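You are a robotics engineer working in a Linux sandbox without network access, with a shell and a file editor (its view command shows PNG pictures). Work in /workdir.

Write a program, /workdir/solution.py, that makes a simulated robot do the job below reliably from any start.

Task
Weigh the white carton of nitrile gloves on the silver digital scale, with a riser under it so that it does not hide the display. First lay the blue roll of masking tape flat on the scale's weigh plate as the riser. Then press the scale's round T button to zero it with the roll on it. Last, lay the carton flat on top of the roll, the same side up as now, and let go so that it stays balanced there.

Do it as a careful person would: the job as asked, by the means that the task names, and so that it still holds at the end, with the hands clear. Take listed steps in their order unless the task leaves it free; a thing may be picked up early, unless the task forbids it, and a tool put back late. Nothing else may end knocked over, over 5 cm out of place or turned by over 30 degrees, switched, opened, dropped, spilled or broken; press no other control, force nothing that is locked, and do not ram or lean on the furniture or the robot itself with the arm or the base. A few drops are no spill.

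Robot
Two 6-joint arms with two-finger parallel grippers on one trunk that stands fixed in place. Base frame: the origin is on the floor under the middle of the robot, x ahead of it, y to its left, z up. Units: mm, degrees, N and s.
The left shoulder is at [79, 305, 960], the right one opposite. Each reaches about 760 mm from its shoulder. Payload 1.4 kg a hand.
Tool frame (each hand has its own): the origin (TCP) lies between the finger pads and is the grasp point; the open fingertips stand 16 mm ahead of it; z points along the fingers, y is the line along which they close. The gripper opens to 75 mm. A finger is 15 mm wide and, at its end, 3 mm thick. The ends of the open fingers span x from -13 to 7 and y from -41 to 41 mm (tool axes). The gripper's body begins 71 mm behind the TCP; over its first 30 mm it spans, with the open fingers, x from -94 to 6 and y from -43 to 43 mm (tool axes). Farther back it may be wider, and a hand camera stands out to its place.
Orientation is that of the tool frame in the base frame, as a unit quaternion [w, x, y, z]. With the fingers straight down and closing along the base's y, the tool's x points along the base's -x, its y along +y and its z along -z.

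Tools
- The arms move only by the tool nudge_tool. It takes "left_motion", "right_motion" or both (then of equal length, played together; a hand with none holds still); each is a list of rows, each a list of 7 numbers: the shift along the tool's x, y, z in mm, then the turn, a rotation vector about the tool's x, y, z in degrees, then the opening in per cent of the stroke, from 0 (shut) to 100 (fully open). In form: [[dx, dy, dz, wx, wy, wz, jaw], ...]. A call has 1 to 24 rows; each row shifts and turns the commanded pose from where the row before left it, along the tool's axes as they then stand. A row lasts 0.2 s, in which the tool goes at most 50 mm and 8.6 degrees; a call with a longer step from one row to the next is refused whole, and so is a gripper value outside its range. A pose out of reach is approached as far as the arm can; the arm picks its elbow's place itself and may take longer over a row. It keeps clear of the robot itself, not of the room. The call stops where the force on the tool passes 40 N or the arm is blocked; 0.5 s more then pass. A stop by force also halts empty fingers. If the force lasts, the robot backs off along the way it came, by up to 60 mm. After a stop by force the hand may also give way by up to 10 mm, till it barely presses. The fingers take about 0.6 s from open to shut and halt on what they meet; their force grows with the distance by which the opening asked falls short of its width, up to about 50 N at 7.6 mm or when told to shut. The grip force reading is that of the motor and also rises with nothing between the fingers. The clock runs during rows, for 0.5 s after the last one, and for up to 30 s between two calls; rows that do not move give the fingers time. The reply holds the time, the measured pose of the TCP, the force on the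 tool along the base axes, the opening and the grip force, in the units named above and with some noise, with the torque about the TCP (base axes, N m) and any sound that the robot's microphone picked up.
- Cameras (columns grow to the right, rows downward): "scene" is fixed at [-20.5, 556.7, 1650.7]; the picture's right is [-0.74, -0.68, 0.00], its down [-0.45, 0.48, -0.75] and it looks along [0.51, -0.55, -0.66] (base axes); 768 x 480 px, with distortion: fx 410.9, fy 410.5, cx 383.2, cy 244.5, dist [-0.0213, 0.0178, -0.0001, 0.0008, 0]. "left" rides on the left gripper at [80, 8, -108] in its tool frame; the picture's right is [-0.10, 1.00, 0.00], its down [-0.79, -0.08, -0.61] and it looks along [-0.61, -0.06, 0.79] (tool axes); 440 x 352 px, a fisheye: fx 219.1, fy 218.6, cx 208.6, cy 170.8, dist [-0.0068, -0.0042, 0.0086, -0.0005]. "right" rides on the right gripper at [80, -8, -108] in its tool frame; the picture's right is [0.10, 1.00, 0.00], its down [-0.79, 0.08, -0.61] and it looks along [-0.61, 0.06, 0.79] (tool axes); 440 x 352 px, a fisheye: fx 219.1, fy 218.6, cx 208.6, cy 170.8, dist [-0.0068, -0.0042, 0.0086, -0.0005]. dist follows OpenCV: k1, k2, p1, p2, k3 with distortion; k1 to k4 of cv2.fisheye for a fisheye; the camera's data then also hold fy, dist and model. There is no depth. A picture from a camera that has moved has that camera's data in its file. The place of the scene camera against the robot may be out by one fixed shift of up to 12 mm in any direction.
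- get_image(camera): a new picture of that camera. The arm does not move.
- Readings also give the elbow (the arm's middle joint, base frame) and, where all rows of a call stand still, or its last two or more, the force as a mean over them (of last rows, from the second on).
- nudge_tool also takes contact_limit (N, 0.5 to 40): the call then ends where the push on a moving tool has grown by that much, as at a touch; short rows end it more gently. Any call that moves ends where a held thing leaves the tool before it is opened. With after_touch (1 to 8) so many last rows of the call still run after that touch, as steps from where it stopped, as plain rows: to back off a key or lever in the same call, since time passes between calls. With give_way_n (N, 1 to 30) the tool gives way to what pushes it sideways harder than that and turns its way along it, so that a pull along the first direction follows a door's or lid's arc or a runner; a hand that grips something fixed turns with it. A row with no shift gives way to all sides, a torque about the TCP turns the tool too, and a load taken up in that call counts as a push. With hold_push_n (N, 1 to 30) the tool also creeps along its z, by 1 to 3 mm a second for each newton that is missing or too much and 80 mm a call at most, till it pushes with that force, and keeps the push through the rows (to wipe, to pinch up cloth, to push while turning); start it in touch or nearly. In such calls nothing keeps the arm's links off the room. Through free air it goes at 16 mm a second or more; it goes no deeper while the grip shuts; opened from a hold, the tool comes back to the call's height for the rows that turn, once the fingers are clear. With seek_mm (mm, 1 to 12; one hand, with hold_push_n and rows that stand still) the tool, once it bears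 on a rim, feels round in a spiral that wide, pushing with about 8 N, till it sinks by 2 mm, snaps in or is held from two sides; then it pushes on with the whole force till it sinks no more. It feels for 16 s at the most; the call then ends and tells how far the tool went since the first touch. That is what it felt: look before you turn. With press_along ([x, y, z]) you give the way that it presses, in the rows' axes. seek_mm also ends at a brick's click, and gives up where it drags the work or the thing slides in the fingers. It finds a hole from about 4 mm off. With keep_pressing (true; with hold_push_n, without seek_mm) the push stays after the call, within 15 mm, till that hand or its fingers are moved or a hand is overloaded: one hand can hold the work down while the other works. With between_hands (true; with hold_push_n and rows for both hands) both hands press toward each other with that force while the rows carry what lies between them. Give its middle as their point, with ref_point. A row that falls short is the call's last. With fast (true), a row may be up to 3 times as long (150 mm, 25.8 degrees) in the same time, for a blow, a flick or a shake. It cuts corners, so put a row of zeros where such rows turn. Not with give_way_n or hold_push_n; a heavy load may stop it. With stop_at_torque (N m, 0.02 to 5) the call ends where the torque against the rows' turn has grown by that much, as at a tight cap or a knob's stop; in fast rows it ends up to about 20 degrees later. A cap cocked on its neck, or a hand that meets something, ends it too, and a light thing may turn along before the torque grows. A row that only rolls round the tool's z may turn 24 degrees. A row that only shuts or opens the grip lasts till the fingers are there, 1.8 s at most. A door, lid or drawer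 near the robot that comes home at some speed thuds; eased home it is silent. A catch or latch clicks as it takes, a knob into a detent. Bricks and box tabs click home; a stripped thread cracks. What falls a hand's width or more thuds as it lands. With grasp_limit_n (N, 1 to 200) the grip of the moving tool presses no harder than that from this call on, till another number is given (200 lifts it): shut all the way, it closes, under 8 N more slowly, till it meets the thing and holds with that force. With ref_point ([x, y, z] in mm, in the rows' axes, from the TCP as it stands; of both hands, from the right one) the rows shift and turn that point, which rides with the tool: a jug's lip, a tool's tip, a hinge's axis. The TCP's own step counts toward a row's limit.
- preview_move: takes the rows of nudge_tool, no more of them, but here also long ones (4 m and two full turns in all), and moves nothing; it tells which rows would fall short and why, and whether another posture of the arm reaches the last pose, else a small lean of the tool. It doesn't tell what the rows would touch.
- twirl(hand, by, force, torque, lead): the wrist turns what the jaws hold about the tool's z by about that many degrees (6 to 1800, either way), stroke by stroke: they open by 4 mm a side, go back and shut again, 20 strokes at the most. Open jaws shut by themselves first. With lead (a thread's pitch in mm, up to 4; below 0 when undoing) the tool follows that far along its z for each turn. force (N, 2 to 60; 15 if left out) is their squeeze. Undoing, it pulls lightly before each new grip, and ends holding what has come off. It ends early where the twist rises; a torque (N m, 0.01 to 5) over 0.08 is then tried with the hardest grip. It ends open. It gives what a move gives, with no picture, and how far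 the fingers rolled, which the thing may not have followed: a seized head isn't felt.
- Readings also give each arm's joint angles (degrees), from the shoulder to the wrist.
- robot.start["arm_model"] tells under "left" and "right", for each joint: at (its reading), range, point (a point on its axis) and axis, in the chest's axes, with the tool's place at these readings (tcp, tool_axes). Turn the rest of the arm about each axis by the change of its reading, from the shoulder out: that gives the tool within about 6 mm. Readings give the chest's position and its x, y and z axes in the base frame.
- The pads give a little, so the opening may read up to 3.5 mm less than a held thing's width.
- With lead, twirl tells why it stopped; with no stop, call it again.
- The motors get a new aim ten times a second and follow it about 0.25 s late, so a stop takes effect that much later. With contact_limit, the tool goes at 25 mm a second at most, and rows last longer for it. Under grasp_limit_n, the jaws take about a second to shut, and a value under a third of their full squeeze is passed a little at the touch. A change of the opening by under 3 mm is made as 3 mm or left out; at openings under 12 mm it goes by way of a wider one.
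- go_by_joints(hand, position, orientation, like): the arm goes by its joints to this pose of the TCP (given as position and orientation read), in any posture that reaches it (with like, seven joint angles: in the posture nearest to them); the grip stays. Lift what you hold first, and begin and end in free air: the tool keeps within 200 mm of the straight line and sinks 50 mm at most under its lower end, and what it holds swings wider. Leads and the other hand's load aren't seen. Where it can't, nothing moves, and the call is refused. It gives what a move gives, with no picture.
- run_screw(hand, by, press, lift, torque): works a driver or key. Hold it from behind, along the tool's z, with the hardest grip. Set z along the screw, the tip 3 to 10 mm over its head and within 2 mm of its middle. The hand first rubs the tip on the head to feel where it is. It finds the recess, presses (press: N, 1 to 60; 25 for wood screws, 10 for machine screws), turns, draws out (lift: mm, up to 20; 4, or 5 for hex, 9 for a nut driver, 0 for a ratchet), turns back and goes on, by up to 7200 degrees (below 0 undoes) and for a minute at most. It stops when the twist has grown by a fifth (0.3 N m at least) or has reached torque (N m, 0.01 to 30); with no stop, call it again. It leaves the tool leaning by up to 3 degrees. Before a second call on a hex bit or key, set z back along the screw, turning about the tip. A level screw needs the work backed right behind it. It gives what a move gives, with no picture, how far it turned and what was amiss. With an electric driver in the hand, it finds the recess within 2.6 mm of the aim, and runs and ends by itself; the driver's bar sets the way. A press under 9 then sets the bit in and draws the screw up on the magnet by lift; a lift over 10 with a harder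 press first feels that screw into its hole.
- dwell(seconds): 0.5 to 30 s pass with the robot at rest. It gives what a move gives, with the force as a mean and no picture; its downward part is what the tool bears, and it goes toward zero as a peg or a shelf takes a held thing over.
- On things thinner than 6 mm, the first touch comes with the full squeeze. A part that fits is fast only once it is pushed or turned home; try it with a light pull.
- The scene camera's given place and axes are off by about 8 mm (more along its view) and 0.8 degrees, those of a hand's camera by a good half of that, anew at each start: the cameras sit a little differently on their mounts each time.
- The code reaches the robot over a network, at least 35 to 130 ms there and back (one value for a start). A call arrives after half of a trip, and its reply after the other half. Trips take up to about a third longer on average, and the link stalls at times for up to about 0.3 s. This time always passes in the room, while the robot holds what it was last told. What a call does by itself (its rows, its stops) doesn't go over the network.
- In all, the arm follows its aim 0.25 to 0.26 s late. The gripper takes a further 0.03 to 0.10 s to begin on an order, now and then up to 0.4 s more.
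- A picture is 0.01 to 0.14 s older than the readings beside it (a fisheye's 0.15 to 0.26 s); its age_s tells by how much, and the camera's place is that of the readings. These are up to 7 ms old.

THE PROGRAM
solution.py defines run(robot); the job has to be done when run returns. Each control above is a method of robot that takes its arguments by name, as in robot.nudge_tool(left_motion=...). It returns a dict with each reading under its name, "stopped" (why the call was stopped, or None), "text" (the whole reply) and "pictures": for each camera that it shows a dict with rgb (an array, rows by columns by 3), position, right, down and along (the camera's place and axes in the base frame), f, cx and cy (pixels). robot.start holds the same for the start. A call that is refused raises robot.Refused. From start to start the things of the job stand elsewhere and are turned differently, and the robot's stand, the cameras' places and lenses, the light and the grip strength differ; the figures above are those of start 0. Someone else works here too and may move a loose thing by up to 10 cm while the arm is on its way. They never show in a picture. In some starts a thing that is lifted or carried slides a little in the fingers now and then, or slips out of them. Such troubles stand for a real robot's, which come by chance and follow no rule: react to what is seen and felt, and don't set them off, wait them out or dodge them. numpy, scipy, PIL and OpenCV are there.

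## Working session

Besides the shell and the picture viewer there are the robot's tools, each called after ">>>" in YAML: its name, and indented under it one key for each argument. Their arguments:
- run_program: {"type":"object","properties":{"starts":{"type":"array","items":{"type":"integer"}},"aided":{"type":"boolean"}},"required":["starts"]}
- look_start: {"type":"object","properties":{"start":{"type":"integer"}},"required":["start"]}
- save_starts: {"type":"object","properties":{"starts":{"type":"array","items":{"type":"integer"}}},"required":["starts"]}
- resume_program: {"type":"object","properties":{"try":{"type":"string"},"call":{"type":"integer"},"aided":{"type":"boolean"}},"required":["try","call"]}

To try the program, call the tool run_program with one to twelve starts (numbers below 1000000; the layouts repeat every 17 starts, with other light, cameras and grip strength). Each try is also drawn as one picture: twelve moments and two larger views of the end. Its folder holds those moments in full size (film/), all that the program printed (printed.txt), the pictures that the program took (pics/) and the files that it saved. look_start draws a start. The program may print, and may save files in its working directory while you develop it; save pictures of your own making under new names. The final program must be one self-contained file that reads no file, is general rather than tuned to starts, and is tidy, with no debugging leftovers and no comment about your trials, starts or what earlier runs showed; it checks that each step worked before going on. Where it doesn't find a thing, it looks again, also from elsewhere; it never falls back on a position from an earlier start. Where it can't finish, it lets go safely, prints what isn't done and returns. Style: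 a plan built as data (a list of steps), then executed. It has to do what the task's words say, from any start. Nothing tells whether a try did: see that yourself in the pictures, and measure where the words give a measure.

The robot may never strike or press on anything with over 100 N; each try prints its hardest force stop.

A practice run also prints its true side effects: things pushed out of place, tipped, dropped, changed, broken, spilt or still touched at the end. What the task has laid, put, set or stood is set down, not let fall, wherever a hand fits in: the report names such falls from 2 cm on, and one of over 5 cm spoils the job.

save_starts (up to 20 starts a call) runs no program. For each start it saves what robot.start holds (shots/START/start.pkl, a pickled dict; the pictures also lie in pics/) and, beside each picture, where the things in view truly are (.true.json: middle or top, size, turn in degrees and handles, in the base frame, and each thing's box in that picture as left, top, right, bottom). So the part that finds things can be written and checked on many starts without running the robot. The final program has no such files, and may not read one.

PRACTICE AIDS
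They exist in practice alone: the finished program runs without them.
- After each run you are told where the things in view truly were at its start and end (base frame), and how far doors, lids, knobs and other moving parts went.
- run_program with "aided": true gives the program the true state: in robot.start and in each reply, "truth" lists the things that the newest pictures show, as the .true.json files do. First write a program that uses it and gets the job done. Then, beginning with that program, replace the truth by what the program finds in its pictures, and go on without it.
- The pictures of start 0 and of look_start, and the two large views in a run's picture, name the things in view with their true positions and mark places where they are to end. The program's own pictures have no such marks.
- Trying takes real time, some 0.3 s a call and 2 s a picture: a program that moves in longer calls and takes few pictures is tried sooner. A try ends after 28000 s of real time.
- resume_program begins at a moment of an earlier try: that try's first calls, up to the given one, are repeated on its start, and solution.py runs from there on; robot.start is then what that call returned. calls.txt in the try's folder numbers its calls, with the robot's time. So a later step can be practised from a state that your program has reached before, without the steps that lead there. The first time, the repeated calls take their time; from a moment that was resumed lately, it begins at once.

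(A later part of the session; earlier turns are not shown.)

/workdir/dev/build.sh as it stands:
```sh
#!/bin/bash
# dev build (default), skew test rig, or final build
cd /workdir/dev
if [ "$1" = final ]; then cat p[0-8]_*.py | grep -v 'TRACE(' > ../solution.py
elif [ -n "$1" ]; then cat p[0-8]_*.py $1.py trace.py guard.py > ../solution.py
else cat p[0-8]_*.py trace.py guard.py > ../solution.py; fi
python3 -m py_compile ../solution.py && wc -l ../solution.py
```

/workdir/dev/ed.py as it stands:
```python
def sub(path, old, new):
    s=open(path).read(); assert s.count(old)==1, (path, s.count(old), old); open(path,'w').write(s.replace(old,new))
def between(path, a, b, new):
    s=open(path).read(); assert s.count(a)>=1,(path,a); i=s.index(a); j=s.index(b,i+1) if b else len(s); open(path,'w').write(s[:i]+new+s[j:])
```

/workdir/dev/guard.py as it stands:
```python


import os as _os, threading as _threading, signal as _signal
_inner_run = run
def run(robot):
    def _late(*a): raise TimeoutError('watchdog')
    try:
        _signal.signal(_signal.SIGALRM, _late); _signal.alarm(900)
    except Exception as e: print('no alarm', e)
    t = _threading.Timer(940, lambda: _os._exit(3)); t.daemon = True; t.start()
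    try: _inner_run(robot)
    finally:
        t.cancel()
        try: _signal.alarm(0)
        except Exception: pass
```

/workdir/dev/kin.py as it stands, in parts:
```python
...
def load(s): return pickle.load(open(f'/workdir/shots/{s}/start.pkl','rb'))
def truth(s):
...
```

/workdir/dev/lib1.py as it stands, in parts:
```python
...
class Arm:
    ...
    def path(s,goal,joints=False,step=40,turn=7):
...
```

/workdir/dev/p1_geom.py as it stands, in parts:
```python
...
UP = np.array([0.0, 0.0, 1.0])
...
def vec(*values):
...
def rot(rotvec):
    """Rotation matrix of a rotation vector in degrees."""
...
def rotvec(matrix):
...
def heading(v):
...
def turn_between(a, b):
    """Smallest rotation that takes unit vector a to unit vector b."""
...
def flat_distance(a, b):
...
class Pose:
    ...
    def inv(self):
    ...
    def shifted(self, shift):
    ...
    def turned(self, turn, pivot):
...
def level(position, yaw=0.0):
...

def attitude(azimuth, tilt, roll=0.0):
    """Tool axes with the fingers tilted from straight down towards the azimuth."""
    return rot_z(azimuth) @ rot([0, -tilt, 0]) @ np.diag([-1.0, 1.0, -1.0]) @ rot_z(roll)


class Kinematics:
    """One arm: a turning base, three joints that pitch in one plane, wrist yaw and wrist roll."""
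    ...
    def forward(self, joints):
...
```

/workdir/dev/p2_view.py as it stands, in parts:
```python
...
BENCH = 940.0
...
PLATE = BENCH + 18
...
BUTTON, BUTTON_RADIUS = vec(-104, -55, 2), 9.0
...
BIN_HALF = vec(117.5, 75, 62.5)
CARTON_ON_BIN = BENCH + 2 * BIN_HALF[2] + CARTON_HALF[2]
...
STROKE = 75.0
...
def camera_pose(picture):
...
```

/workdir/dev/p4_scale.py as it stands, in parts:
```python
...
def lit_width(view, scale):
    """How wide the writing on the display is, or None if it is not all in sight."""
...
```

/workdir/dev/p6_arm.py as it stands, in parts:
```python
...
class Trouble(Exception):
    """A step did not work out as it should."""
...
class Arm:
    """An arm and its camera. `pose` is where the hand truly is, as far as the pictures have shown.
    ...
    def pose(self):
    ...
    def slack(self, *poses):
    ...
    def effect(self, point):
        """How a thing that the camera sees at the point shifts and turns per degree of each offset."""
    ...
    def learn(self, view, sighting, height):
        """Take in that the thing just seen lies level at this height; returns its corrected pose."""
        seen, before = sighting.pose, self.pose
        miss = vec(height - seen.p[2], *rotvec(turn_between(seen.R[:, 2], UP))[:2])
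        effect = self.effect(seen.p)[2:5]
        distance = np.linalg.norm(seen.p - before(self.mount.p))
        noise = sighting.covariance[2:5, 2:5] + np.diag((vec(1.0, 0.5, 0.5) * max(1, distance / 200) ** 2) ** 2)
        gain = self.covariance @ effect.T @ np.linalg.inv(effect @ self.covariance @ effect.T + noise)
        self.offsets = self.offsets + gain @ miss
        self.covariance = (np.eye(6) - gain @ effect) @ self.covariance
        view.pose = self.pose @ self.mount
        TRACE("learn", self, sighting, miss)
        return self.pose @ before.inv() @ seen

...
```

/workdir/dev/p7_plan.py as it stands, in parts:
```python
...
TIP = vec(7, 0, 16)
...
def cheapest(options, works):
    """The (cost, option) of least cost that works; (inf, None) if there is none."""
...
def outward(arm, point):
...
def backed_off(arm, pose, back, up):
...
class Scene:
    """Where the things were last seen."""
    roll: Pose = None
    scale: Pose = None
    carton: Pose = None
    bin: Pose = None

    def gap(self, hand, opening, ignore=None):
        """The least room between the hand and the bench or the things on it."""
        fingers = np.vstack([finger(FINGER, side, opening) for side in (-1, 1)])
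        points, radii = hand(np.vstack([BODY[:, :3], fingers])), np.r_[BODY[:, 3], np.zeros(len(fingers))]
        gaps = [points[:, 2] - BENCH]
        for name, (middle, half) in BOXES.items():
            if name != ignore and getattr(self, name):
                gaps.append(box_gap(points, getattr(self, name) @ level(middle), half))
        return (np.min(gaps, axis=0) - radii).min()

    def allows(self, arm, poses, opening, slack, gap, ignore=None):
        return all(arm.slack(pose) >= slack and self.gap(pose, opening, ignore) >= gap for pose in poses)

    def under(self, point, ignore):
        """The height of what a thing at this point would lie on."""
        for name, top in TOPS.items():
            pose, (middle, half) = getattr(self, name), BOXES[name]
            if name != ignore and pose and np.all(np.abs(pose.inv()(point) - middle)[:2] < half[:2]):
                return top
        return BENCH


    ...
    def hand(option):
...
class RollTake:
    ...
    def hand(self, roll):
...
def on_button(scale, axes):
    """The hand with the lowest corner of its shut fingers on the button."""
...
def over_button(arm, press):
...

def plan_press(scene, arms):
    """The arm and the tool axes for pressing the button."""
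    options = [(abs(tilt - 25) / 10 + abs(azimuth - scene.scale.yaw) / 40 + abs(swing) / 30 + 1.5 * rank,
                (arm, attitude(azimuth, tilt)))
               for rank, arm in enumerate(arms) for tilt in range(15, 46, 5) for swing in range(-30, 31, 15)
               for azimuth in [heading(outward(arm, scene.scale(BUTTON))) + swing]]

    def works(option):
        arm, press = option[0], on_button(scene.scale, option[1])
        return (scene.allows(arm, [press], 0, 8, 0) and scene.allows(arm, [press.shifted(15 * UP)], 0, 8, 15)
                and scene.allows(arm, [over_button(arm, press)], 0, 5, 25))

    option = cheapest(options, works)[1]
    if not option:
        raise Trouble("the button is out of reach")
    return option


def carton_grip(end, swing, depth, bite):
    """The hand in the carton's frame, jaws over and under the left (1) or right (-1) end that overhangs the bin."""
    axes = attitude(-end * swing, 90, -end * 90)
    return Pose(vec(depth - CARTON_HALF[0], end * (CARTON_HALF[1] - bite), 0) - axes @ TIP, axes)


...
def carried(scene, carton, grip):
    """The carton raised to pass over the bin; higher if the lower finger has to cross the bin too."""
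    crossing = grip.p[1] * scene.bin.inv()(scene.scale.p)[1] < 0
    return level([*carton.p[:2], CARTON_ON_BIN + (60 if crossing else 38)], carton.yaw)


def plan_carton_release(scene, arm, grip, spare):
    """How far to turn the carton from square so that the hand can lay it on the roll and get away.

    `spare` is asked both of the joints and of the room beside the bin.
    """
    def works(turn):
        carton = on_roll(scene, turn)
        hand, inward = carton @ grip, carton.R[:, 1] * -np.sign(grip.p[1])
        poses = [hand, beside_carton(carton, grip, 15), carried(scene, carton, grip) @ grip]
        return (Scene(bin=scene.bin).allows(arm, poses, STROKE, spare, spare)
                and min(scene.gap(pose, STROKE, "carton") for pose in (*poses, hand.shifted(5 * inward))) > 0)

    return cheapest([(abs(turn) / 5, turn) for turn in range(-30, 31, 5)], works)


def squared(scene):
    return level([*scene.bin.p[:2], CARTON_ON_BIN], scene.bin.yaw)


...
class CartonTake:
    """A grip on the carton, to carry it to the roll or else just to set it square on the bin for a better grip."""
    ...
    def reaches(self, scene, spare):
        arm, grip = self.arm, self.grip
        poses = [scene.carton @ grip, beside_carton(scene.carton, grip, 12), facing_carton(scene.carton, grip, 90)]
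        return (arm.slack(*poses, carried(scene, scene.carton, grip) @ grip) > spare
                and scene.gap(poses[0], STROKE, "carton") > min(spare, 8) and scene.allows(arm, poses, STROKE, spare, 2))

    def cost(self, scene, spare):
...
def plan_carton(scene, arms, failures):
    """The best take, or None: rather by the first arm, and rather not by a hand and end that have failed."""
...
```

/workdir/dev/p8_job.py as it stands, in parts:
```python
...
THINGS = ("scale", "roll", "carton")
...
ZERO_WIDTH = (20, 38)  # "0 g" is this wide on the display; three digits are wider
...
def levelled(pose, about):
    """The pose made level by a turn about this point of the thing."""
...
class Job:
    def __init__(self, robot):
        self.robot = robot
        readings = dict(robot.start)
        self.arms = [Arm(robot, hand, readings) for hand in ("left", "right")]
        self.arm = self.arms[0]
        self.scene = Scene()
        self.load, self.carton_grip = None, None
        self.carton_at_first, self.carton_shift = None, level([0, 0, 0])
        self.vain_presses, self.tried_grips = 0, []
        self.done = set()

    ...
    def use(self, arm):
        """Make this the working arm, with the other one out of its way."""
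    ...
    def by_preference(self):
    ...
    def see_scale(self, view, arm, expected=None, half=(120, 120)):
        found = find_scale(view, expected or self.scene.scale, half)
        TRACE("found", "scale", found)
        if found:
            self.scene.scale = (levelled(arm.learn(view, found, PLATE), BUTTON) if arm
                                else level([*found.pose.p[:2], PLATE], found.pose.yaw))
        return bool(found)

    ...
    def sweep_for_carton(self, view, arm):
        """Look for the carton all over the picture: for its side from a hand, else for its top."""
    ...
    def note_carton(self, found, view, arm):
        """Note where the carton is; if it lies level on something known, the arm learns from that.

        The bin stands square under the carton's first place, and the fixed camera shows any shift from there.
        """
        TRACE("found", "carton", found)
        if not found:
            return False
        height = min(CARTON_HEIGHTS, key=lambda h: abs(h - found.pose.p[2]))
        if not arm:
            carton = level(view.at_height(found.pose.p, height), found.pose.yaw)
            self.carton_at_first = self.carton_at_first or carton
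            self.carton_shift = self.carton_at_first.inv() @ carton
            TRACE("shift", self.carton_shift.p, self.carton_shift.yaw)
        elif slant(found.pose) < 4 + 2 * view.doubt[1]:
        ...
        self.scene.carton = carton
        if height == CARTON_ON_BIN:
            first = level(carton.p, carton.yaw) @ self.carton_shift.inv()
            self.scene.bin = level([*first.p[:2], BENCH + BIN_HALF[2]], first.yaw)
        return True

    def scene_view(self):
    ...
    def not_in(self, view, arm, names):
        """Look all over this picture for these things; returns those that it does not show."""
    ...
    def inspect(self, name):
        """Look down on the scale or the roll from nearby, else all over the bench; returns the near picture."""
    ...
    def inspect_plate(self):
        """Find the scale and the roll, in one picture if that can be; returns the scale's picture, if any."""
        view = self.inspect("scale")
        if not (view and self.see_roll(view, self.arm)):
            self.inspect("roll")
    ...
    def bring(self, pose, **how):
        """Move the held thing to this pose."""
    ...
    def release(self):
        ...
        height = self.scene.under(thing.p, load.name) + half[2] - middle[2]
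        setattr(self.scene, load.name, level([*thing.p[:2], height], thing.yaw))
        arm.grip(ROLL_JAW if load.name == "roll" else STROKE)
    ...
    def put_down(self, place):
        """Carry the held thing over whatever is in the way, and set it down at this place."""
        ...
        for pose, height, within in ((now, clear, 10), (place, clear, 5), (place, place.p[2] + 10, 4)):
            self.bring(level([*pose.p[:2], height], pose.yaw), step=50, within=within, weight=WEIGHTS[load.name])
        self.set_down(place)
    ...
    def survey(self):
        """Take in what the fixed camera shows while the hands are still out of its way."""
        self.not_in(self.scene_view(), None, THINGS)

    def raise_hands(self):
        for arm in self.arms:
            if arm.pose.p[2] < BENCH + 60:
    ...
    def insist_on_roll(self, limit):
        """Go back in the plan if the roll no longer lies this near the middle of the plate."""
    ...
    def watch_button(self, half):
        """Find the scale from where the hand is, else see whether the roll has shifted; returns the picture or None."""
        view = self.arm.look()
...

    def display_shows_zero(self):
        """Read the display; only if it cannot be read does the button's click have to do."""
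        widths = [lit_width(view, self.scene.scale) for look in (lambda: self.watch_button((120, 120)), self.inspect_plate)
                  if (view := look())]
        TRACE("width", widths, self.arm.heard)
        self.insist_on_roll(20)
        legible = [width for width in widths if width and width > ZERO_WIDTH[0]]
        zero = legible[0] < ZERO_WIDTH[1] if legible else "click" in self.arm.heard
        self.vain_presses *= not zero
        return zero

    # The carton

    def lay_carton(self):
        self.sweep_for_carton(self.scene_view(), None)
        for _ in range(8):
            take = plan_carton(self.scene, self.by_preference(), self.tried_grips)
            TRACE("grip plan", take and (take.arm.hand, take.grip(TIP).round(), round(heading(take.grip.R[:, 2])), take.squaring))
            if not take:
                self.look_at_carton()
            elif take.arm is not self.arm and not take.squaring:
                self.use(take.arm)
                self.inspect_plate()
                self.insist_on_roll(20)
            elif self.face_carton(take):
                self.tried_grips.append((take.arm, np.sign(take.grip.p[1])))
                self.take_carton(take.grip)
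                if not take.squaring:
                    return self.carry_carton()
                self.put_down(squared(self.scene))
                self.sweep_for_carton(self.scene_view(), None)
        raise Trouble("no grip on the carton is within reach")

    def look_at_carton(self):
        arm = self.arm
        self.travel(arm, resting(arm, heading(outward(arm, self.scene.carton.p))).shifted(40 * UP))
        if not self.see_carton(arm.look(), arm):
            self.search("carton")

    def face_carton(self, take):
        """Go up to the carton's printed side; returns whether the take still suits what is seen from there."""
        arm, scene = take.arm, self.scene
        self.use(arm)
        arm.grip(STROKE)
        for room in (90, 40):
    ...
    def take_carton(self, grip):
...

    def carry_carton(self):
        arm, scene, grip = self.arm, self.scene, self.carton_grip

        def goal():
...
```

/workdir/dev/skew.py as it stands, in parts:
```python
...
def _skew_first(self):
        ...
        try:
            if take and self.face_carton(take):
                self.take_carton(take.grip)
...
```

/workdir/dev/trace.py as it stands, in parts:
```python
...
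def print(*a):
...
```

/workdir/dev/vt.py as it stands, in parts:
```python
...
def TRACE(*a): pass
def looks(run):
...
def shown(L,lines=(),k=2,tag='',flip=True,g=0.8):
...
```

```bash
cd /workdir/dev; sed -n 40,60p vt.py; cat mont.py; python3 - <<'E'
import sys; sys.path.insert(0,'.')
from vt import *
L=looks('023_start34')
ims=[shown(L[i],tag=str(i)) for i in (12,13,14,15)]
cv2.imwrite('/tmp/a.png',cv2.cvtColor(np.vstack([np.hstack(ims[:2]),np.hstack(ims[2:])]),cv2.COLOR_RGB2BGR))
E
```

```text
        for u in (v.project(P)+.5)*k-.5: cv2.circle(im,tuple(int(x) for x in np.round(np.clip(u,-999,9999))),1,(255,0,0),-1)
    if flip: im=np.ascontiguousarray(im[::-1,::-1])
    cv2.putText(im,tag,(5,20),0,.6,(255,255,0),2)
    return im
import re
def found_idx(run,what='found carton'):
    out=[];cur=None
    for l in open(f'/workdir/runs/{run}/trace.txt'):
        m=re.match(r'  look #(\d+)',l)
        if m: cur=int(m[1])
        elif l.startswith(' t'): cur=None
        elif what in l and cur is not None:
            n=re.findall(r'-?[\d.]+',l)
            out.append((cur,Pose(vec(*map(float,n[:3])),rot(list(map(float,n[3:6])))) if len(n)>5 else None))
    return out
def up(L,lines=(),k=1.2,tag='',crop=None):
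    im=shown(L,lines,k=k,flip=False);R=Pose(*L['pose']).R
    d=-R[2,:2];n=int(np.round(np.degrees(np.arctan2(d[0],d[1]))/90))%4
    im=np.rot90(im,-n if n%2==0 else n+2)
    if crop: h,w=im.shape[:2];im=im[int(crop[1]*h):int(crop[3]*h),int(crop[0]*w):int(crop[2]*w)]
    im=np.ascontiguousarray(im);cv2.putText(im,tag,(5,20),0,.6,(255,255,0),2);return im
import sys
from PIL import Image, ImageDraw
import numpy as np, os
def mont(files,out,cols=3,k=1.0,g=1.0):
    ims=[]
    for f in files:
        im=Image.open(f).convert('RGB') if isinstance(f,str) else Image.fromarray(f)
        if g!=1: im=Image.fromarray((255*(np.asarray(im)/255.)**g).astype('uint8'))
        im=im.resize((int(im.width*k),int(im.height*k)),Image.LANCZOS)
        if isinstance(f,str): ImageDraw.Draw(im).text((2,2),os.path.basename(f),fill='yellow')
        ims.append(im)
    w=max(i.width for i in ims);h=max(i.height for i in ims)
    W=Image.new('RGB',(w*cols,h*((len(ims)+cols-1)//cols)))
    for i,im in enumerate(ims): W.paste(im,((i%cols)*w,(i//cols)*h))
    W.save(out)
if __name__=='__main__':
    mont(sys.argv[4:],'/workdir/pics/z.png',int(sys.argv[1]),float(sys.argv[2]),float(sys.argv[3]))
```

View /tmp/a.png

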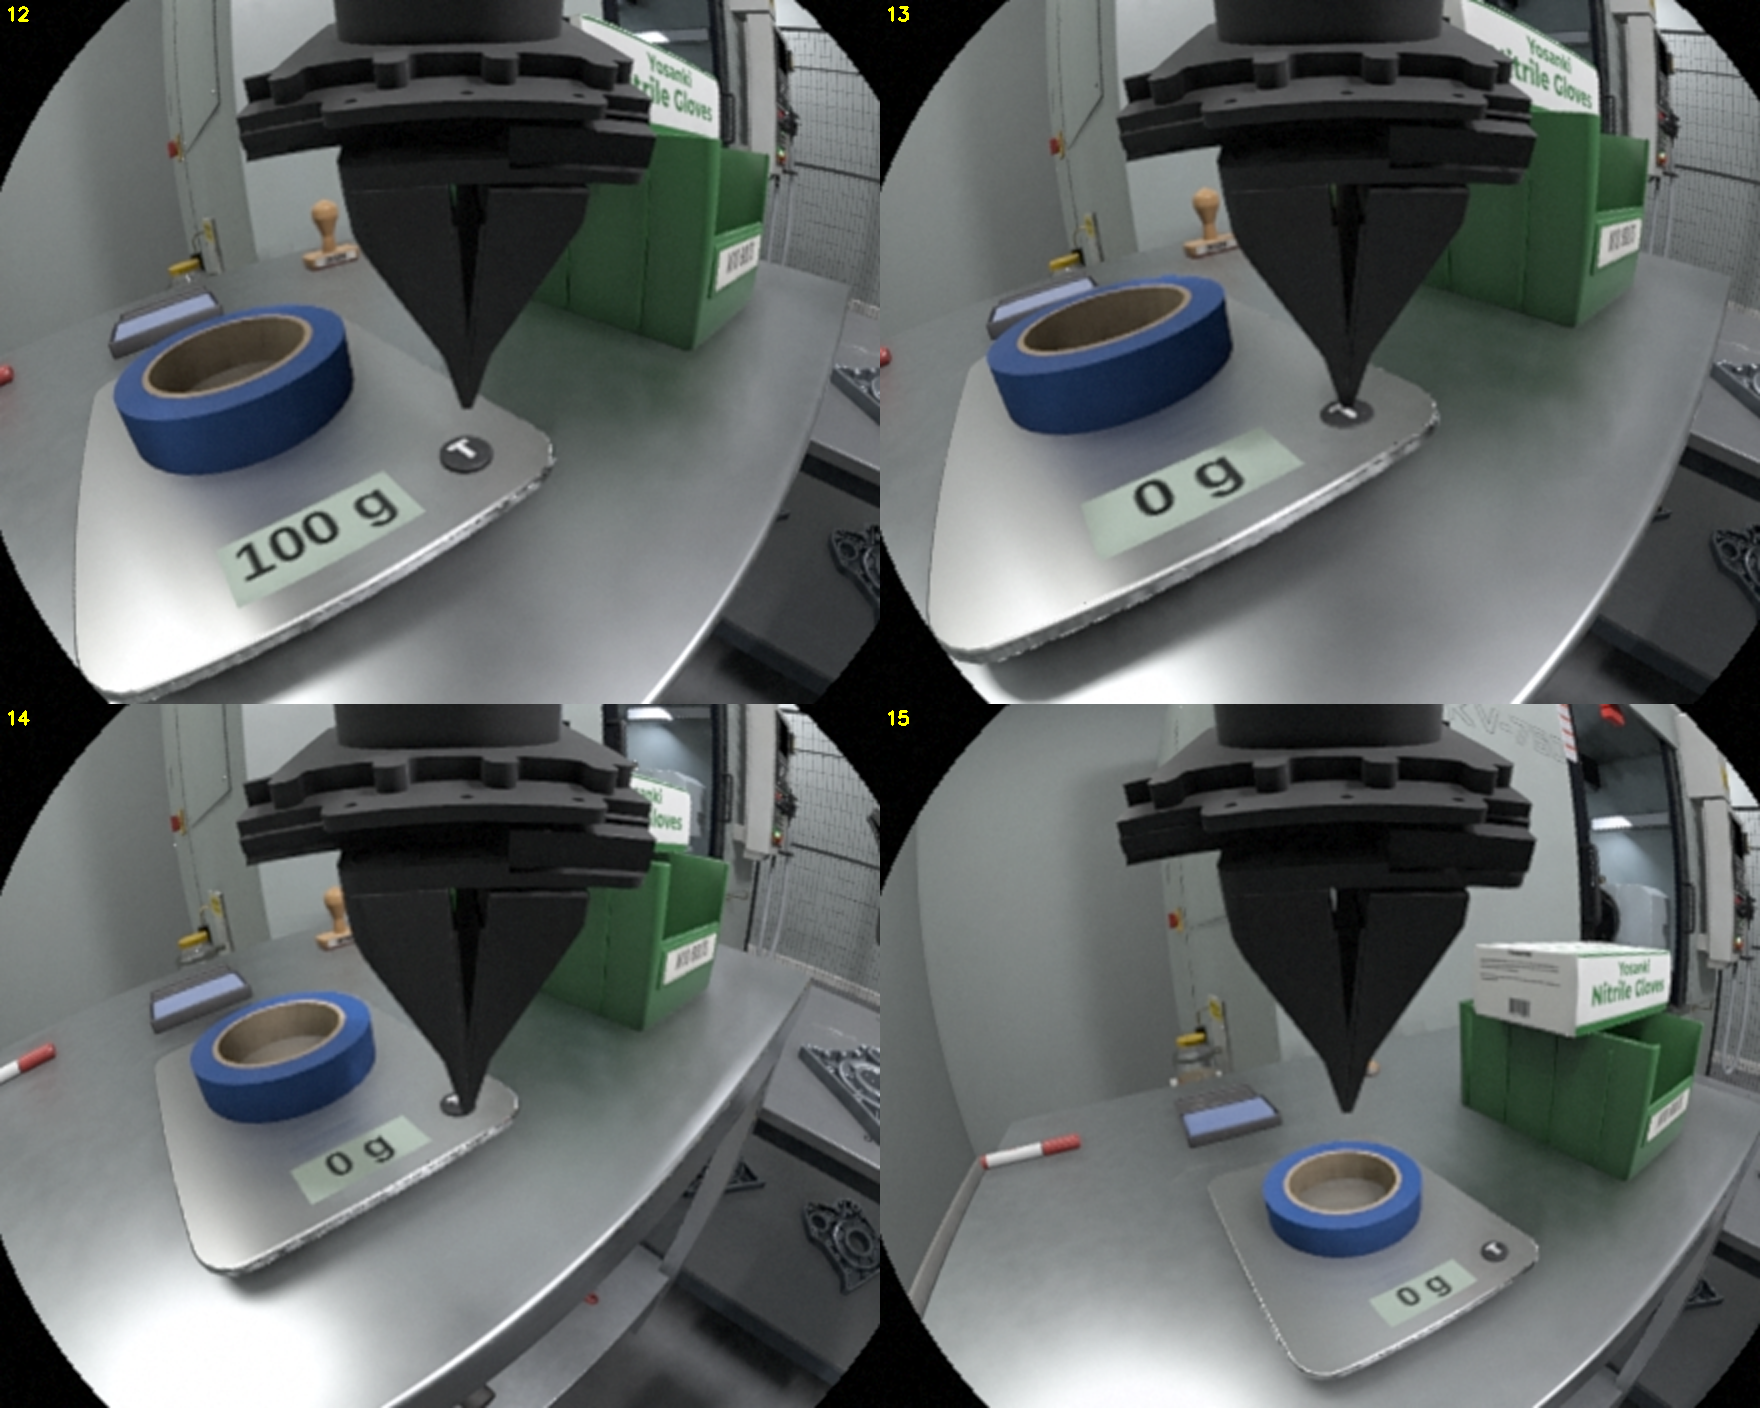

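```bash
cd /workdir/dev; python3 - <<'E'
import sys; sys.path.insert(0,'.')
from vt import *
import glob
for run in ['023_start34']:
    L=looks(run); st=load(int(run.split('start')[1]))
    for i,l in enumerate(L[:18]):
        k=Kinematics(st,l['hand']); rep=k.forward(l['joints']); m=rep.inv()@camera_pose(l['picture'])
        print(i,l['hand'],m.p.round(1),rotvec(m.R).round(1),l['picture'].get('age_s'),l['joints'].round(1))
    print(k.range)
E
grep -n "" /workdir/runs/023_start34/calls.txt | sed -n 40,62p | cut -c1-200
```

```text
0 left [  80.2    7.3 -108.1] [-28.6 -31.3  91.7] 0.231 [ 4.7 26.  52.1 71.8 90.1  0.3]
1 left [  80.     7.6 -107.8] [-28.6 -31.4  91.7] 0.225 [23.  23.5 54.4 75.2 89.8 -0.5]
2 left [  80.     8.1 -108.3] [-28.4 -31.4  91.7] 0.224 [ 0.8 24.1 64.2 54.2 86.6 -3.9]
3 left [  79.9    7.3 -108.2] [-28.6 -31.3  91.7] 0.228 [ 0.2 38.4 55.9 48.9 86.  -4.5]
4 left [  80.2    7.6 -108.1] [-28.6 -31.4  91.7] 0.229 [-1.2 14.4 90.4 38.9 84.9 -5.4]
5 left [  80.2    7.3 -108.3] [-28.6 -31.3  91.7] 0.239 [-0.5 20.  92.1 30.9 85.4 -4.9]
6 left [  79.6    7.4 -108. ] [-28.6 -31.3  91.7] 0.213 [-0.4 14.3 91.1 38.4 85.7 -5. ]
7 left [  80.2    7.7 -108.2] [-28.6 -31.4  91.8] 0.218 [19.7 37.9 52.6 54.8 87.4 -2.6]
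8 left [  80.3    7.2 -107.9] [-28.6 -31.3  91.8] 0.235 [18.4 49.7 33.1 59.8 88.2 -4.3]
9 left [  80.4    7.5 -107.8] [-28.6 -31.4  91.7] 0.227 [23.5 32.8 38.2 78.9 91.1 -0.3]
10 left [  80.1    7.4 -108. ] [-28.6 -31.3  91.7] 0.22 [34.1 35.4 45.1 77.4 90.6 -0.9]
11 left [  80.4    7.7 -107.8] [-28.6 -31.4  91.7] 0.209 [33.4 56.3 17.1 85.2 89.6 -1.8]
12 left [  80.2    7.4 -107.8] [-28.6 -31.3  91.7] 0.225 [33.  56.6 18.7 82.4 89.2 -2.4]
13 left [  79.9    7.9 -107.9] [-28.5 -31.4  91.7] 0.222 [32.8 47.3 40.1 69.7 88.8 -2.3]
14 left [  79.9    7.2 -108.6] [-28.6 -31.3  91.7] 0.234 [32.8 39.6 37.4 82.  88.8 -2.6]
15 left [  80.2    7.3 -107.9] [-28.6 -31.3  91.7] 0.235 [22.9 26.2 45.2 77.5 89.5 -1.6]
16 right [  80.6   -8.7 -107.6] [-30.5 -27.7  81.1] 0.206 [-32.1  -9.4 142.9 -43.4  38.2  90.3]
17 right [  81.    -8.9 -107.3] [-30.6 -27.6  81.1] 0.205 [-24.4   4.2 130.1 -42.3  49.7  88.7]
[[-148.  173.]
 [ -88.  118.]
 [   2.  175.]
 [ -88.   88.]
 [   2.  178.]
 [-118.  118.]]
40:40 59.2 s nudge_tool
41:41 59.2 s get_image
42:42 62.6 s nudge_tool
43:43 63.6 s nudge_tool
44:44 65.0 s nudge_tool
45:45 66.3 s nudge_tool
46:46 66.4 s get_image
47:47 68.0 s nudge_tool
48:48 68.0 s get_image
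49:49 70.6 s nudge_tool
50:50 71.7 s nudge_tool
51:51 75.9 s nudge_tool
52:52 76.8 s nudge_tool
53:53 76.9 s get_image
54:54 79.8 s nudge_tool
55:55 81.4 s nudge_tool
56:56 81.4 s get_image
57:57 84.1 s nudge_tool
58:58 84.1 s get_image
59:59 90.2 s nudge_tool
60:60 91.3 s nudge_tool
61:61 95.6 s nudge_tool
62:62 97.7 s nudge_tool
```

```bash
cd /workdir/dev; cat pt.py; python3 - <<'E'
import sys; sys.path.insert(0,'.')
from vt import *
L=looks('023_start34'); st=load(34)
class R: start=st
arms=[Arm(R,h,dict(st)) for h in ('right','left')]
k=arms[1].kinematics; l=L[15]
def corr(p,o0,o1): return k.forward(l['joints']+o1)@k.forward(l['joints']+o0).inv()@p
o1=vec(0,.6,-.9,-1,-.1,1.7);o2=vec(0,.6,-1.4,-1.2,-.2,1.4)
sc=corr(Pose(vec(583,78.5,934.2),rot([1.2,2.1,.6])),l['offsets'],o1); sc=sc.turned(turn_between(sc.R[:,2],UP),sc(BUTTON))
ro=level(corr(Pose(vec(589,69,944.4),rot([-.5,1.5,0])),o1,o2).p)
print(sc.p,sc.yaw,ro.p)
arms[1].offsets=o2; arms[0].offsets=L[30]['offsets']
c=level([594.3,-220.3,1098],-.2); b=c@level([2.9,-4.11,0],.05).inv(); b=level([*b.p[:2],BENCH+62.5],b.yaw)
s=Scene(ro,sc,c,b)
print(plan_carton(s,arms,[]))
for arm in arms:
  for end in(1,-1):
    for bite in (24,19):
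      r=[(sw,d) for sw in range(0,46,5) for d in (75,65,55,45,35) if CartonTake(arm,carton_grip(end,sw,d,bite),False).reaches(s,7)]
      q=[(sw,d) for sw in range(0,46,5) for d in (75,65,55,45,35) if plan_carton_release(s,arm,carton_grip(end,sw,d,bite),7)[1] is not None]
      print(arm.hand,end,bite,len(r),len(q),set(r)&set(q), q[:6])
print({n:t['middle'] if 'middle' in t else t for n,t in truth(34).items()} if 0 else [(n,t.get('middle'),t.get('turn')) for n,t in truth(34).items()])
E
```

```text
from vt import *
rng=np.random.default_rng(int(sys.argv[1]) if len(sys.argv)>1 else 0);mode=sys.argv[2] if len(sys.argv)>2 else 'moved'
class R: pass
for s in (range(17) if mode=='moved' else (2,6,9,11,13,14,15,16)):
    r=R();r.start=load(s);arms=[Arm(r,h,dict(r.start)) for h in('left','right')]
    T=truth(s);c=vec(*T['box of nitrile gloves']['centre']);b=T['digital scale tare button']['centre']
    out=[]
    for k in range(7):
        scale=level([b[0]+104,b[1]+55,PLATE])
        if mode=='moved': d=vec(rng.uniform(-45,45),rng.uniform(-22,22),0)*(k>0);yaw=rng.uniform(-30,30)*(k>0);e=0*d
        else: d=e=vec(*rng.normal(0,15,2),0);yaw=0;scale=scale.shifted(vec(*rng.normal(0,7,2),0))
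        sc=Scene(level(scale.p),scale,level(c+d,yaw),level([c[0]+e[0],c[1]+e[1],BENCH+62.5]));t=time.time()
        k_=plan_carton(sc,arms,[])
        if k_:
            arm,g=k_.arm,k_.grip;tip=g(TIP);o=f"{arm.hand[0]}{'+' if tip[1]>0 else '-'}d{tip[0]+61:.0f}b{107.5-abs(tip[1]):.0f}s{abs(heading(g.R[:,2])):.0f}"+('SQ' if k_.squaring else f"t{plan_carton_release(sc,arm,g,12)[1]}")
        else: o='FAIL'
        out.append(f"({d[0]:.0f},{d[1]:.0f},{yaw:.0f}){o}[{time.time()-t:.0f}]")
    print(s,*out)
[590.64862444  71.86958498 949.76430737] 0.3824413438851792 [592.00554706  67.11994842 949.03651433]
None
right 1 24 0 0 set() []
right 1 19 25 0 set() []
right -1 24 50 0 set() []
right -1 19 50 0 set() []
left 1 24 0 0 set() []
left 1 19 45 0 set() []
left -1 24 0 0 set() []
left -1 19 0 0 set() []
[('masking tape', None, None), ('digital scale pan', None, None), ('digital scale tare button', None, None), ('box of nitrile gloves', None, None), ('bolt', None, None)]
```

```bash
cd /workdir/dev; cp -r /workdir/dev /workdir/dev_bak_1100 2>/dev/null; python3 - <<'E'
from ed import *
sub('p1_geom.py','''def attitude(azimuth''','''def at_level(pose, height):
    return level([*pose.p[:2], height], pose.yaw)


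def attitude(azimuth''')
sub('p7_plan.py','''    `spare` is asked both of the joints and of the room beside the bin.
    """
    def works(turn):''','''    `spare` is asked both of the joints and of the room beside the bin.
    """
    scene = replace(scene, roll=at_level(scene.roll, PLATE), scale=at_level(scene.scale, PLATE))

    def works(turn):''')
sub('p7_plan.py','''    return level([*carton.p[:2], CARTON_ON_BIN + (60 if crossing else 38)], carton.yaw)''','''    return at_level(carton, CARTON_ON_BIN + (60 if crossing else 38))''')
sub('p7_plan.py','''    return level([*scene.bin.p[:2], CARTON_ON_BIN], scene.bin.yaw)''','''    return at_level(scene.bin, CARTON_ON_BIN)''')
sub('p8_job.py','''            self.scene.scale = (levelled(arm.learn(view, found, PLATE), BUTTON) if arm
                                else level([*found.pose.p[:2], PLATE], found.pose.yaw))''','''            self.scene.scale = levelled(arm.learn(view, found, PLATE), BUTTON) if arm else at_level(found.pose, PLATE)''')
sub('p8_job.py','''            first = level(carton.p, carton.yaw) @ self.carton_shift.inv()
            self.scene.bin = level([*first.p[:2], BENCH + BIN_HALF[2]], first.yaw)''','''            self.scene.bin = at_level(carton, BENCH + BIN_HALF[2]) @ self.carton_shift.inv()''')
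sub('p8_job.py','''level([*thing.p[:2], height], thing.yaw))''','''at_level(thing, height))''')
sub('p8_job.py','''self.bring(level([*pose.p[:2], height], pose.yaw), step=50''','''self.bring(at_level(pose, height), step=50''')
E
grep -n "carton_shift\|carton_at_first" p8_job.py; timeout 280 python3 pt.py 1 frames
```

```text
44:        self.carton_at_first, self.carton_shift = None, level([0, 0, 0])
137:            self.carton_at_first = self.carton_at_first or carton
138:            self.carton_shift = self.carton_at_first.inv() @ carton
139:            TRACE("shift", self.carton_shift.p, self.carton_shift.yaw)
146:            self.scene.bin = at_level(carton, BENCH + BIN_HALF[2]) @ self.carton_shift.inv()
2 (5,12,0)l+d75b24s20t0[0] (14,7,0)l+d75b24s20t0[0] (5,4,0)l+d75b24s20t0[0] (-11,-2,0)l+d75b24s20t0[0] (1,-4,0)l+d75b24s20t0[0] (0,-4,0)l+d75b24s20t0[0] (-41,-28,0)l+d75b24s20t0[0]
6 (3,3,0)l+d75b24s20t0[0] (-6,31,0)l+d75b24s20t0[0] (-8,-25,0)l+d65b24s20t0[0] (-18,-10,0)l+d75b24s20t0[0] (-1,1,0)l+d75b24s20t0[0] (9,13,0)l+d75b24s20t0[0] (11,-8,0)l+d65b24s15t0[0]
9 (14,-0,0)r+d75b24s15t0[0] (1,4,0)r+d75b24s15t0[0] (3,-7,0)r+d75b24s15t0[0] (-25,4,0)r+d75b24s15t0[0] (-12,11,0)r+d75b24s10t0[0] (-5,-22,0)r+d75b24s15t0[0] (12,3,0)r+d75b24s20t0[0]
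11 (13,10,0)r-d75b24s20t0[0] (7,7,0)r-d75b24s15t0[0] (-1,-4,0)r+d75b24s15t10[0] (-2,0,0)r-d75b24s20t0[0] (-10,13,0)r+d75b24s15t10[0] (18,6,0)r+d65b24s15t5[0] (26,-2,0)r-d75b24s20t0[0]
13 (-3,13,0)l+d75b24s20t0[0] (-11,7,0)l+d75b24s20t0[0] (23,-23,0)l+d35b24s20t0[0] (38,-15,0)r-d75b24s20t0[0] (-13,-8,0)l+d75b24s20t0[0] (-6,4,0)l+d75b24s20t0[0] (-5,-14,0)l+d75b24s20t0[0]
14 (-16,22,0)r+d75b24s15t0[0] (8,-6,0)r+d75b24s10t0[0] (4,-17,0)r+d75b24s10t0[0] (-16,-14,0)r+d75b24s10t0[0] (-18,2,0)r+d75b24s15t0[0] (13,-4,0)r+d75b24s15t0[0] (11,10,0)r+d75b24s10t0[0]
15 (-9,-2,0)l+d65b24s20t0[0] (-0,3,0)l+d55b24s20t0[0] (-9,-18,0)l+d45b24s20t0[0] (7,2,0)l+d45b24s20t0[0] (13,-17,0)r+d75b24s10t0[0] (-23,3,0)l+d75b24s20t0[0] (14,-41,0)r+d75b24s10t0[0]
16 (17,3,0)r-d45b24s20t-10[2] (27,30,0)r-d75b24s15t-10[1] (-10,-0,0)r-d75b24s15t-10[1] (-15,-4,0)r-d75b19s25t-20[3] (-4,-8,0)r-d45b24s20t-10[2] (-7,-3,0)r-d45b24s20t-10[2] (-4,11,0)r-d35b19s10t-5[3]
```

```bash
cd /workdir/dev; python3 - <<'E'
from ed import *
sub('p7_plan.py','''    """Where the things were last seen."""
    roll: Pose = None
    scale: Pose = None
    carton: Pose = None
    bin: Pose = None
''','''    """Where the things were last seen, and the bin in the scale's frame from a single picture of both."""
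    roll: Pose = None
    scale: Pose = None
    carton: Pose = None
    bin: Pose = None
    bin_by_scale: Pose = None

    def at_scale(self):
        """The scene for planning at the scale: things at their known heights, and the bin placed from the scale."""
        scene = Scene(at_level(self.roll, PLATE), at_level(self.scale, PLATE), bin=self.bin)
        if self.bin_by_scale and flat_distance(scene.scale(self.bin_by_scale.p), self.bin.p) < 65:
            scene.bin = scene.scale @ self.bin_by_scale
        return scene
''')
sub('p7_plan.py','''    scene = replace(scene, roll=at_level(scene.roll, PLATE), scale=at_level(scene.scale, PLATE))
''','''    scene = scene.at_scale()
''')
between('p7_plan.py','def plan_press','def carton_grip','''def plan_press(scene, arms):
    """The arm and the tool axes for pressing the button, rather with reach to spare."""
    options = []
    for (rank, arm), tilt, swing in product(enumerate(arms), range(15, 46, 5), range(-30, 31, 15)):
        azimuth = heading(outward(arm, scene.scale(BUTTON))) + swing
        press = on_button(scene.scale, attitude(azimuth, tilt))
        options.append((abs(tilt - 25) / 10 + abs(azimuth - scene.scale.yaw) / 40 + abs(swing) / 30 + 1.5 * rank
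                        + max(0, 5 - arm.slack(backed_off(arm, press, -15, 28))) / 3, (arm, press)))

    def works(option):
        arm, press = option
        return (scene.allows(arm, [press], 0, 8, 0) and scene.allows(arm, [press.shifted(15 * UP)], 0, 8, 15)
                and scene.allows(arm, [over_button(arm, press)], 0, 5, 25))

    option = cheapest(options, works)[1]
    if not option:
        raise Trouble("the button is out of reach")
    return option[0], option[1].R


''')
sub('p7_plan.py','''        return (arm.slack(*poses, carried(scene, scene.carton, grip) @ grip) > spare
                and scene.gap(poses[0], STROKE, "carton") > min(spare, 8) and scene.allows(arm, poses, STROKE, spare, 2))''','''        return (arm.slack(*poses, carried(scene, scene.carton, grip) @ grip) > spare
                and scene.gap(poses[0], STROKE, "carton") > min(spare, 8)
                and all(scene.gap(pose, STROKE) > 2 for pose in poses))''')
sub('p6_arm.py','''        gain = self.covariance @ effect.T @ np.linalg.inv(effect @ self.covariance @ effect.T + noise)
''','''        expected = effect @ self.covariance @ effect.T
        surprise = miss @ np.linalg.solve(expected + noise, miss)
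        TRACE("surprise", float(surprise))
        gain = self.covariance @ effect.T @ np.linalg.inv(expected + noise * max(1, surprise / 25))
''')
sub('p8_job.py','''        self.not_in(self.scene_view(), None, THINGS)
''','''        self.not_in(self.scene_view(), None, THINGS)
        if self.scene.scale and self.scene.bin:
            self.scene.bin_by_scale = self.scene.scale.inv() @ self.scene.bin
''')
sub('p8_job.py','''        if height == CARTON_ON_BIN:
''','''        if height == CARTON_ON_BIN or not self.scene.bin:
''')
sub('p8_job.py','''        view = self.inspect("scale")
        if not (view''','''        view, self.plate_seen_by = self.inspect("scale"), self.arm
        if not (view''')
sub('p8_job.py','''        self.load, self.carton_grip = None, None
''','''        self.load, self.carton_grip, self.plate_seen_by = None, None, None
''')
between('p8_job.py','    def lay_carton','    def look_at_carton','''    def lay_carton(self):
        self.carry_carton(self.get_carton())

    def get_carton(self):
        """Take hold of the carton such that it can go on the roll; returns the grip."""
        self.sweep_for_carton(self.scene_view(), None)
        for _ in range(8):
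            take = plan_carton(self.scene, self.by_preference(), self.tried_grips)
            TRACE("grip plan", take and (take.arm.hand, take.grip(TIP).round(), round(heading(take.grip.R[:, 2])), take.squaring))
            if not take:
                self.look_at_carton()
                continue
            self.use(take.arm)
            if not take.squaring and self.plate_seen_by is not take.arm:
                self.inspect_plate()
                self.insist_on_roll(20)
            if self.face_carton(take):
                self.tried_grips.append((take.arm, np.sign(take.grip.p[1])))
                self.take_carton(take.grip)
                if not take.squaring:
                    return take.grip
                self.put_down(squared(self.scene))
                self.sweep_for_carton(self.scene_view(), None)
        raise Trouble("no grip on the carton is within reach")

''')
sub('p8_job.py','''        arm, scene = take.arm, self.scene
        self.use(arm)
        arm.grip(STROKE)''','''        arm, scene = take.arm, self.scene
        arm.grip(STROKE)''')
sub('p8_job.py','''    def carry_carton(self):
        arm, scene, grip = self.arm, self.scene, self.carton_grip
''','''    def carry_carton(self, grip):
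        arm, scene = self.arm, self.scene
''')
between('p8_job.py','    def display_shows_zero','    # The carton','''    def display_shows_zero(self):
        """Read the display; only if it cannot be read does the button's click have to do."""
        view = self.watch_button((120, 120))
        widths = [view and lit_width(view, self.scene.scale)]
        view = self.inspect_plate()
        widths.append(view and lit_width(view, self.scene.scale))
        TRACE("width", widths, self.arm.heard)
        self.insist_on_roll(20)
        legible = [width for width in widths if width and width > ZERO_WIDTH[0]]
        if legible[0] < ZERO_WIDTH[1] if legible else "click" in self.arm.heard:
            self.vain_presses = 0
        return self.vain_presses == 0

''')
sub('p8_job.py','''        """Find the scale from where the hand is, else see whether the roll has shifted; returns the picture or None."""''','''        """Find the scale from here and return the picture; failing that, see whether the roll has shifted."""''')
sub('skew.py','''            if take and self.face_carton(take):''','''            if take: self.use(take.arm)
            if take and self.face_carton(take):''')
E
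python3 - <<'E'
import sys; sys.path.insert(0,'/workdir/dev')
from vt import *
class R: pass
for s in range(17):
    r=R();r.start=load(s);arms=[Arm(r,h,dict(r.start)) for h in('left','right')]
    T=truth(s);c=vec(*T['box of nitrile gloves']['centre']);b=T['digital scale tare button']['centre']
    scale=level([b[0]+104,b[1]+55,PLATE]);sc=Scene(level(scale.p),scale,level(c),level([c[0],c[1],BENCH+62.5]))
    o=[]
    for A in (arms,arms[::-1]):
        a,ax=plan_press(sc,A);p=on_button(scale,ax);o.append((a.hand[0],round(np.degrees(np.arccos(-ax[2,2]))),round(heading(ax[:,2])),round(a.slack(p)),round(a.slack(backed_off(a,p,-15,28)))))
    print(s,np.round(b),o)
E
```

```text
0 [484.  15. 959.] [('l', 30, -34, 33, 12), ('r', 35, 37, 41, 20)]
1 [484.  68. 959.] [('l', 25, -29, 28, 13), ('l', 25, -29, 28, 13)]
2 [484. -95. 959.] [('r', 25, 26, 30, 19), ('r', 25, 26, 30, 19)]
3 [484.  76. 959.] [('l', 25, -28, 29, 16), ('l', 25, -28, 29, 16)]
4 [434. -73. 959.] [('l', 35, -45, 41, 20), ('r', 25, 31, 34, 25)]
5 [411. -65. 959.] [('l', 30, -46, 34, 16), ('r', 25, 34, 35, 27)]
6 [495.  35. 959.] [('l', 30, -31, 34, 13), ('r', 40, 38, 49, 25)]
7 [422. -65. 959.] [('l', 30, -45, 33, 9), ('r', 25, 33, 35, 26)]
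8 [399. -65. 959.] [('l', 30, -47, 36, 23), ('r', 25, 35, 36, 28)]
9 [ 477. -115.  959.] [('r', 25, 24, 32, 23), ('r', 25, 24, 32, 23)]
10 [434. -77. 959.] [('l', 35, -45, 41, 17), ('r', 25, 31, 34, 26)]
11 [484. -65. 959.] [('r', 25, 29, 28, 12), ('r', 25, 29, 28, 12)]
12 [434.  17. 959.] [('l', 25, -37, 30, 20), ('r', 25, 40, 27, 7)]
13 [506.  35. 959.] [('l', 30, -31, 32, 5), ('r', 40, 37, 44, 17)]
14 [ 572. -215.  959.] [('r', 30, 9, 32, 5), ('r', 30, 9, 32, 5)]
15 [447. -65. 959.] [('l', 35, -43, 41, 16), ('r', 25, 31, 32, 23)]
16 [584. -13. 959.] [('r', 45, 29, 32, 5), ('r', 45, 29, 32, 5)]
```

```bash
cd /workdir/dev; python3 - <<'E'
from ed import *
sub('p8_job.py','''        if legible[0] < ZERO_WIDTH[1] if legible else "click" in self.arm.heard:
            self.vain_presses = 0
        return self.vain_presses == 0
''','''        zero = legible[0] < ZERO_WIDTH[1] if legible else "click" in self.arm.heard
        if zero:
            self.vain_presses = 0
        return zero
''')
E
./build.sh skew; timeout 250 python3 mock.py 1 | tail -5
```

```text
1833 ../solution.py
This has not worked yet: lay the roll on the weigh plate.
While trying to lay the roll on the weigh plate: cannot find the roll.
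This has not worked yet: lay the roll on the weigh plate.
Not done: lay the roll on the weigh plate; zero the scale with its T button; lay the carton on the roll; take the hands clear.
MOCK done 1 280 calls 31.1s
```

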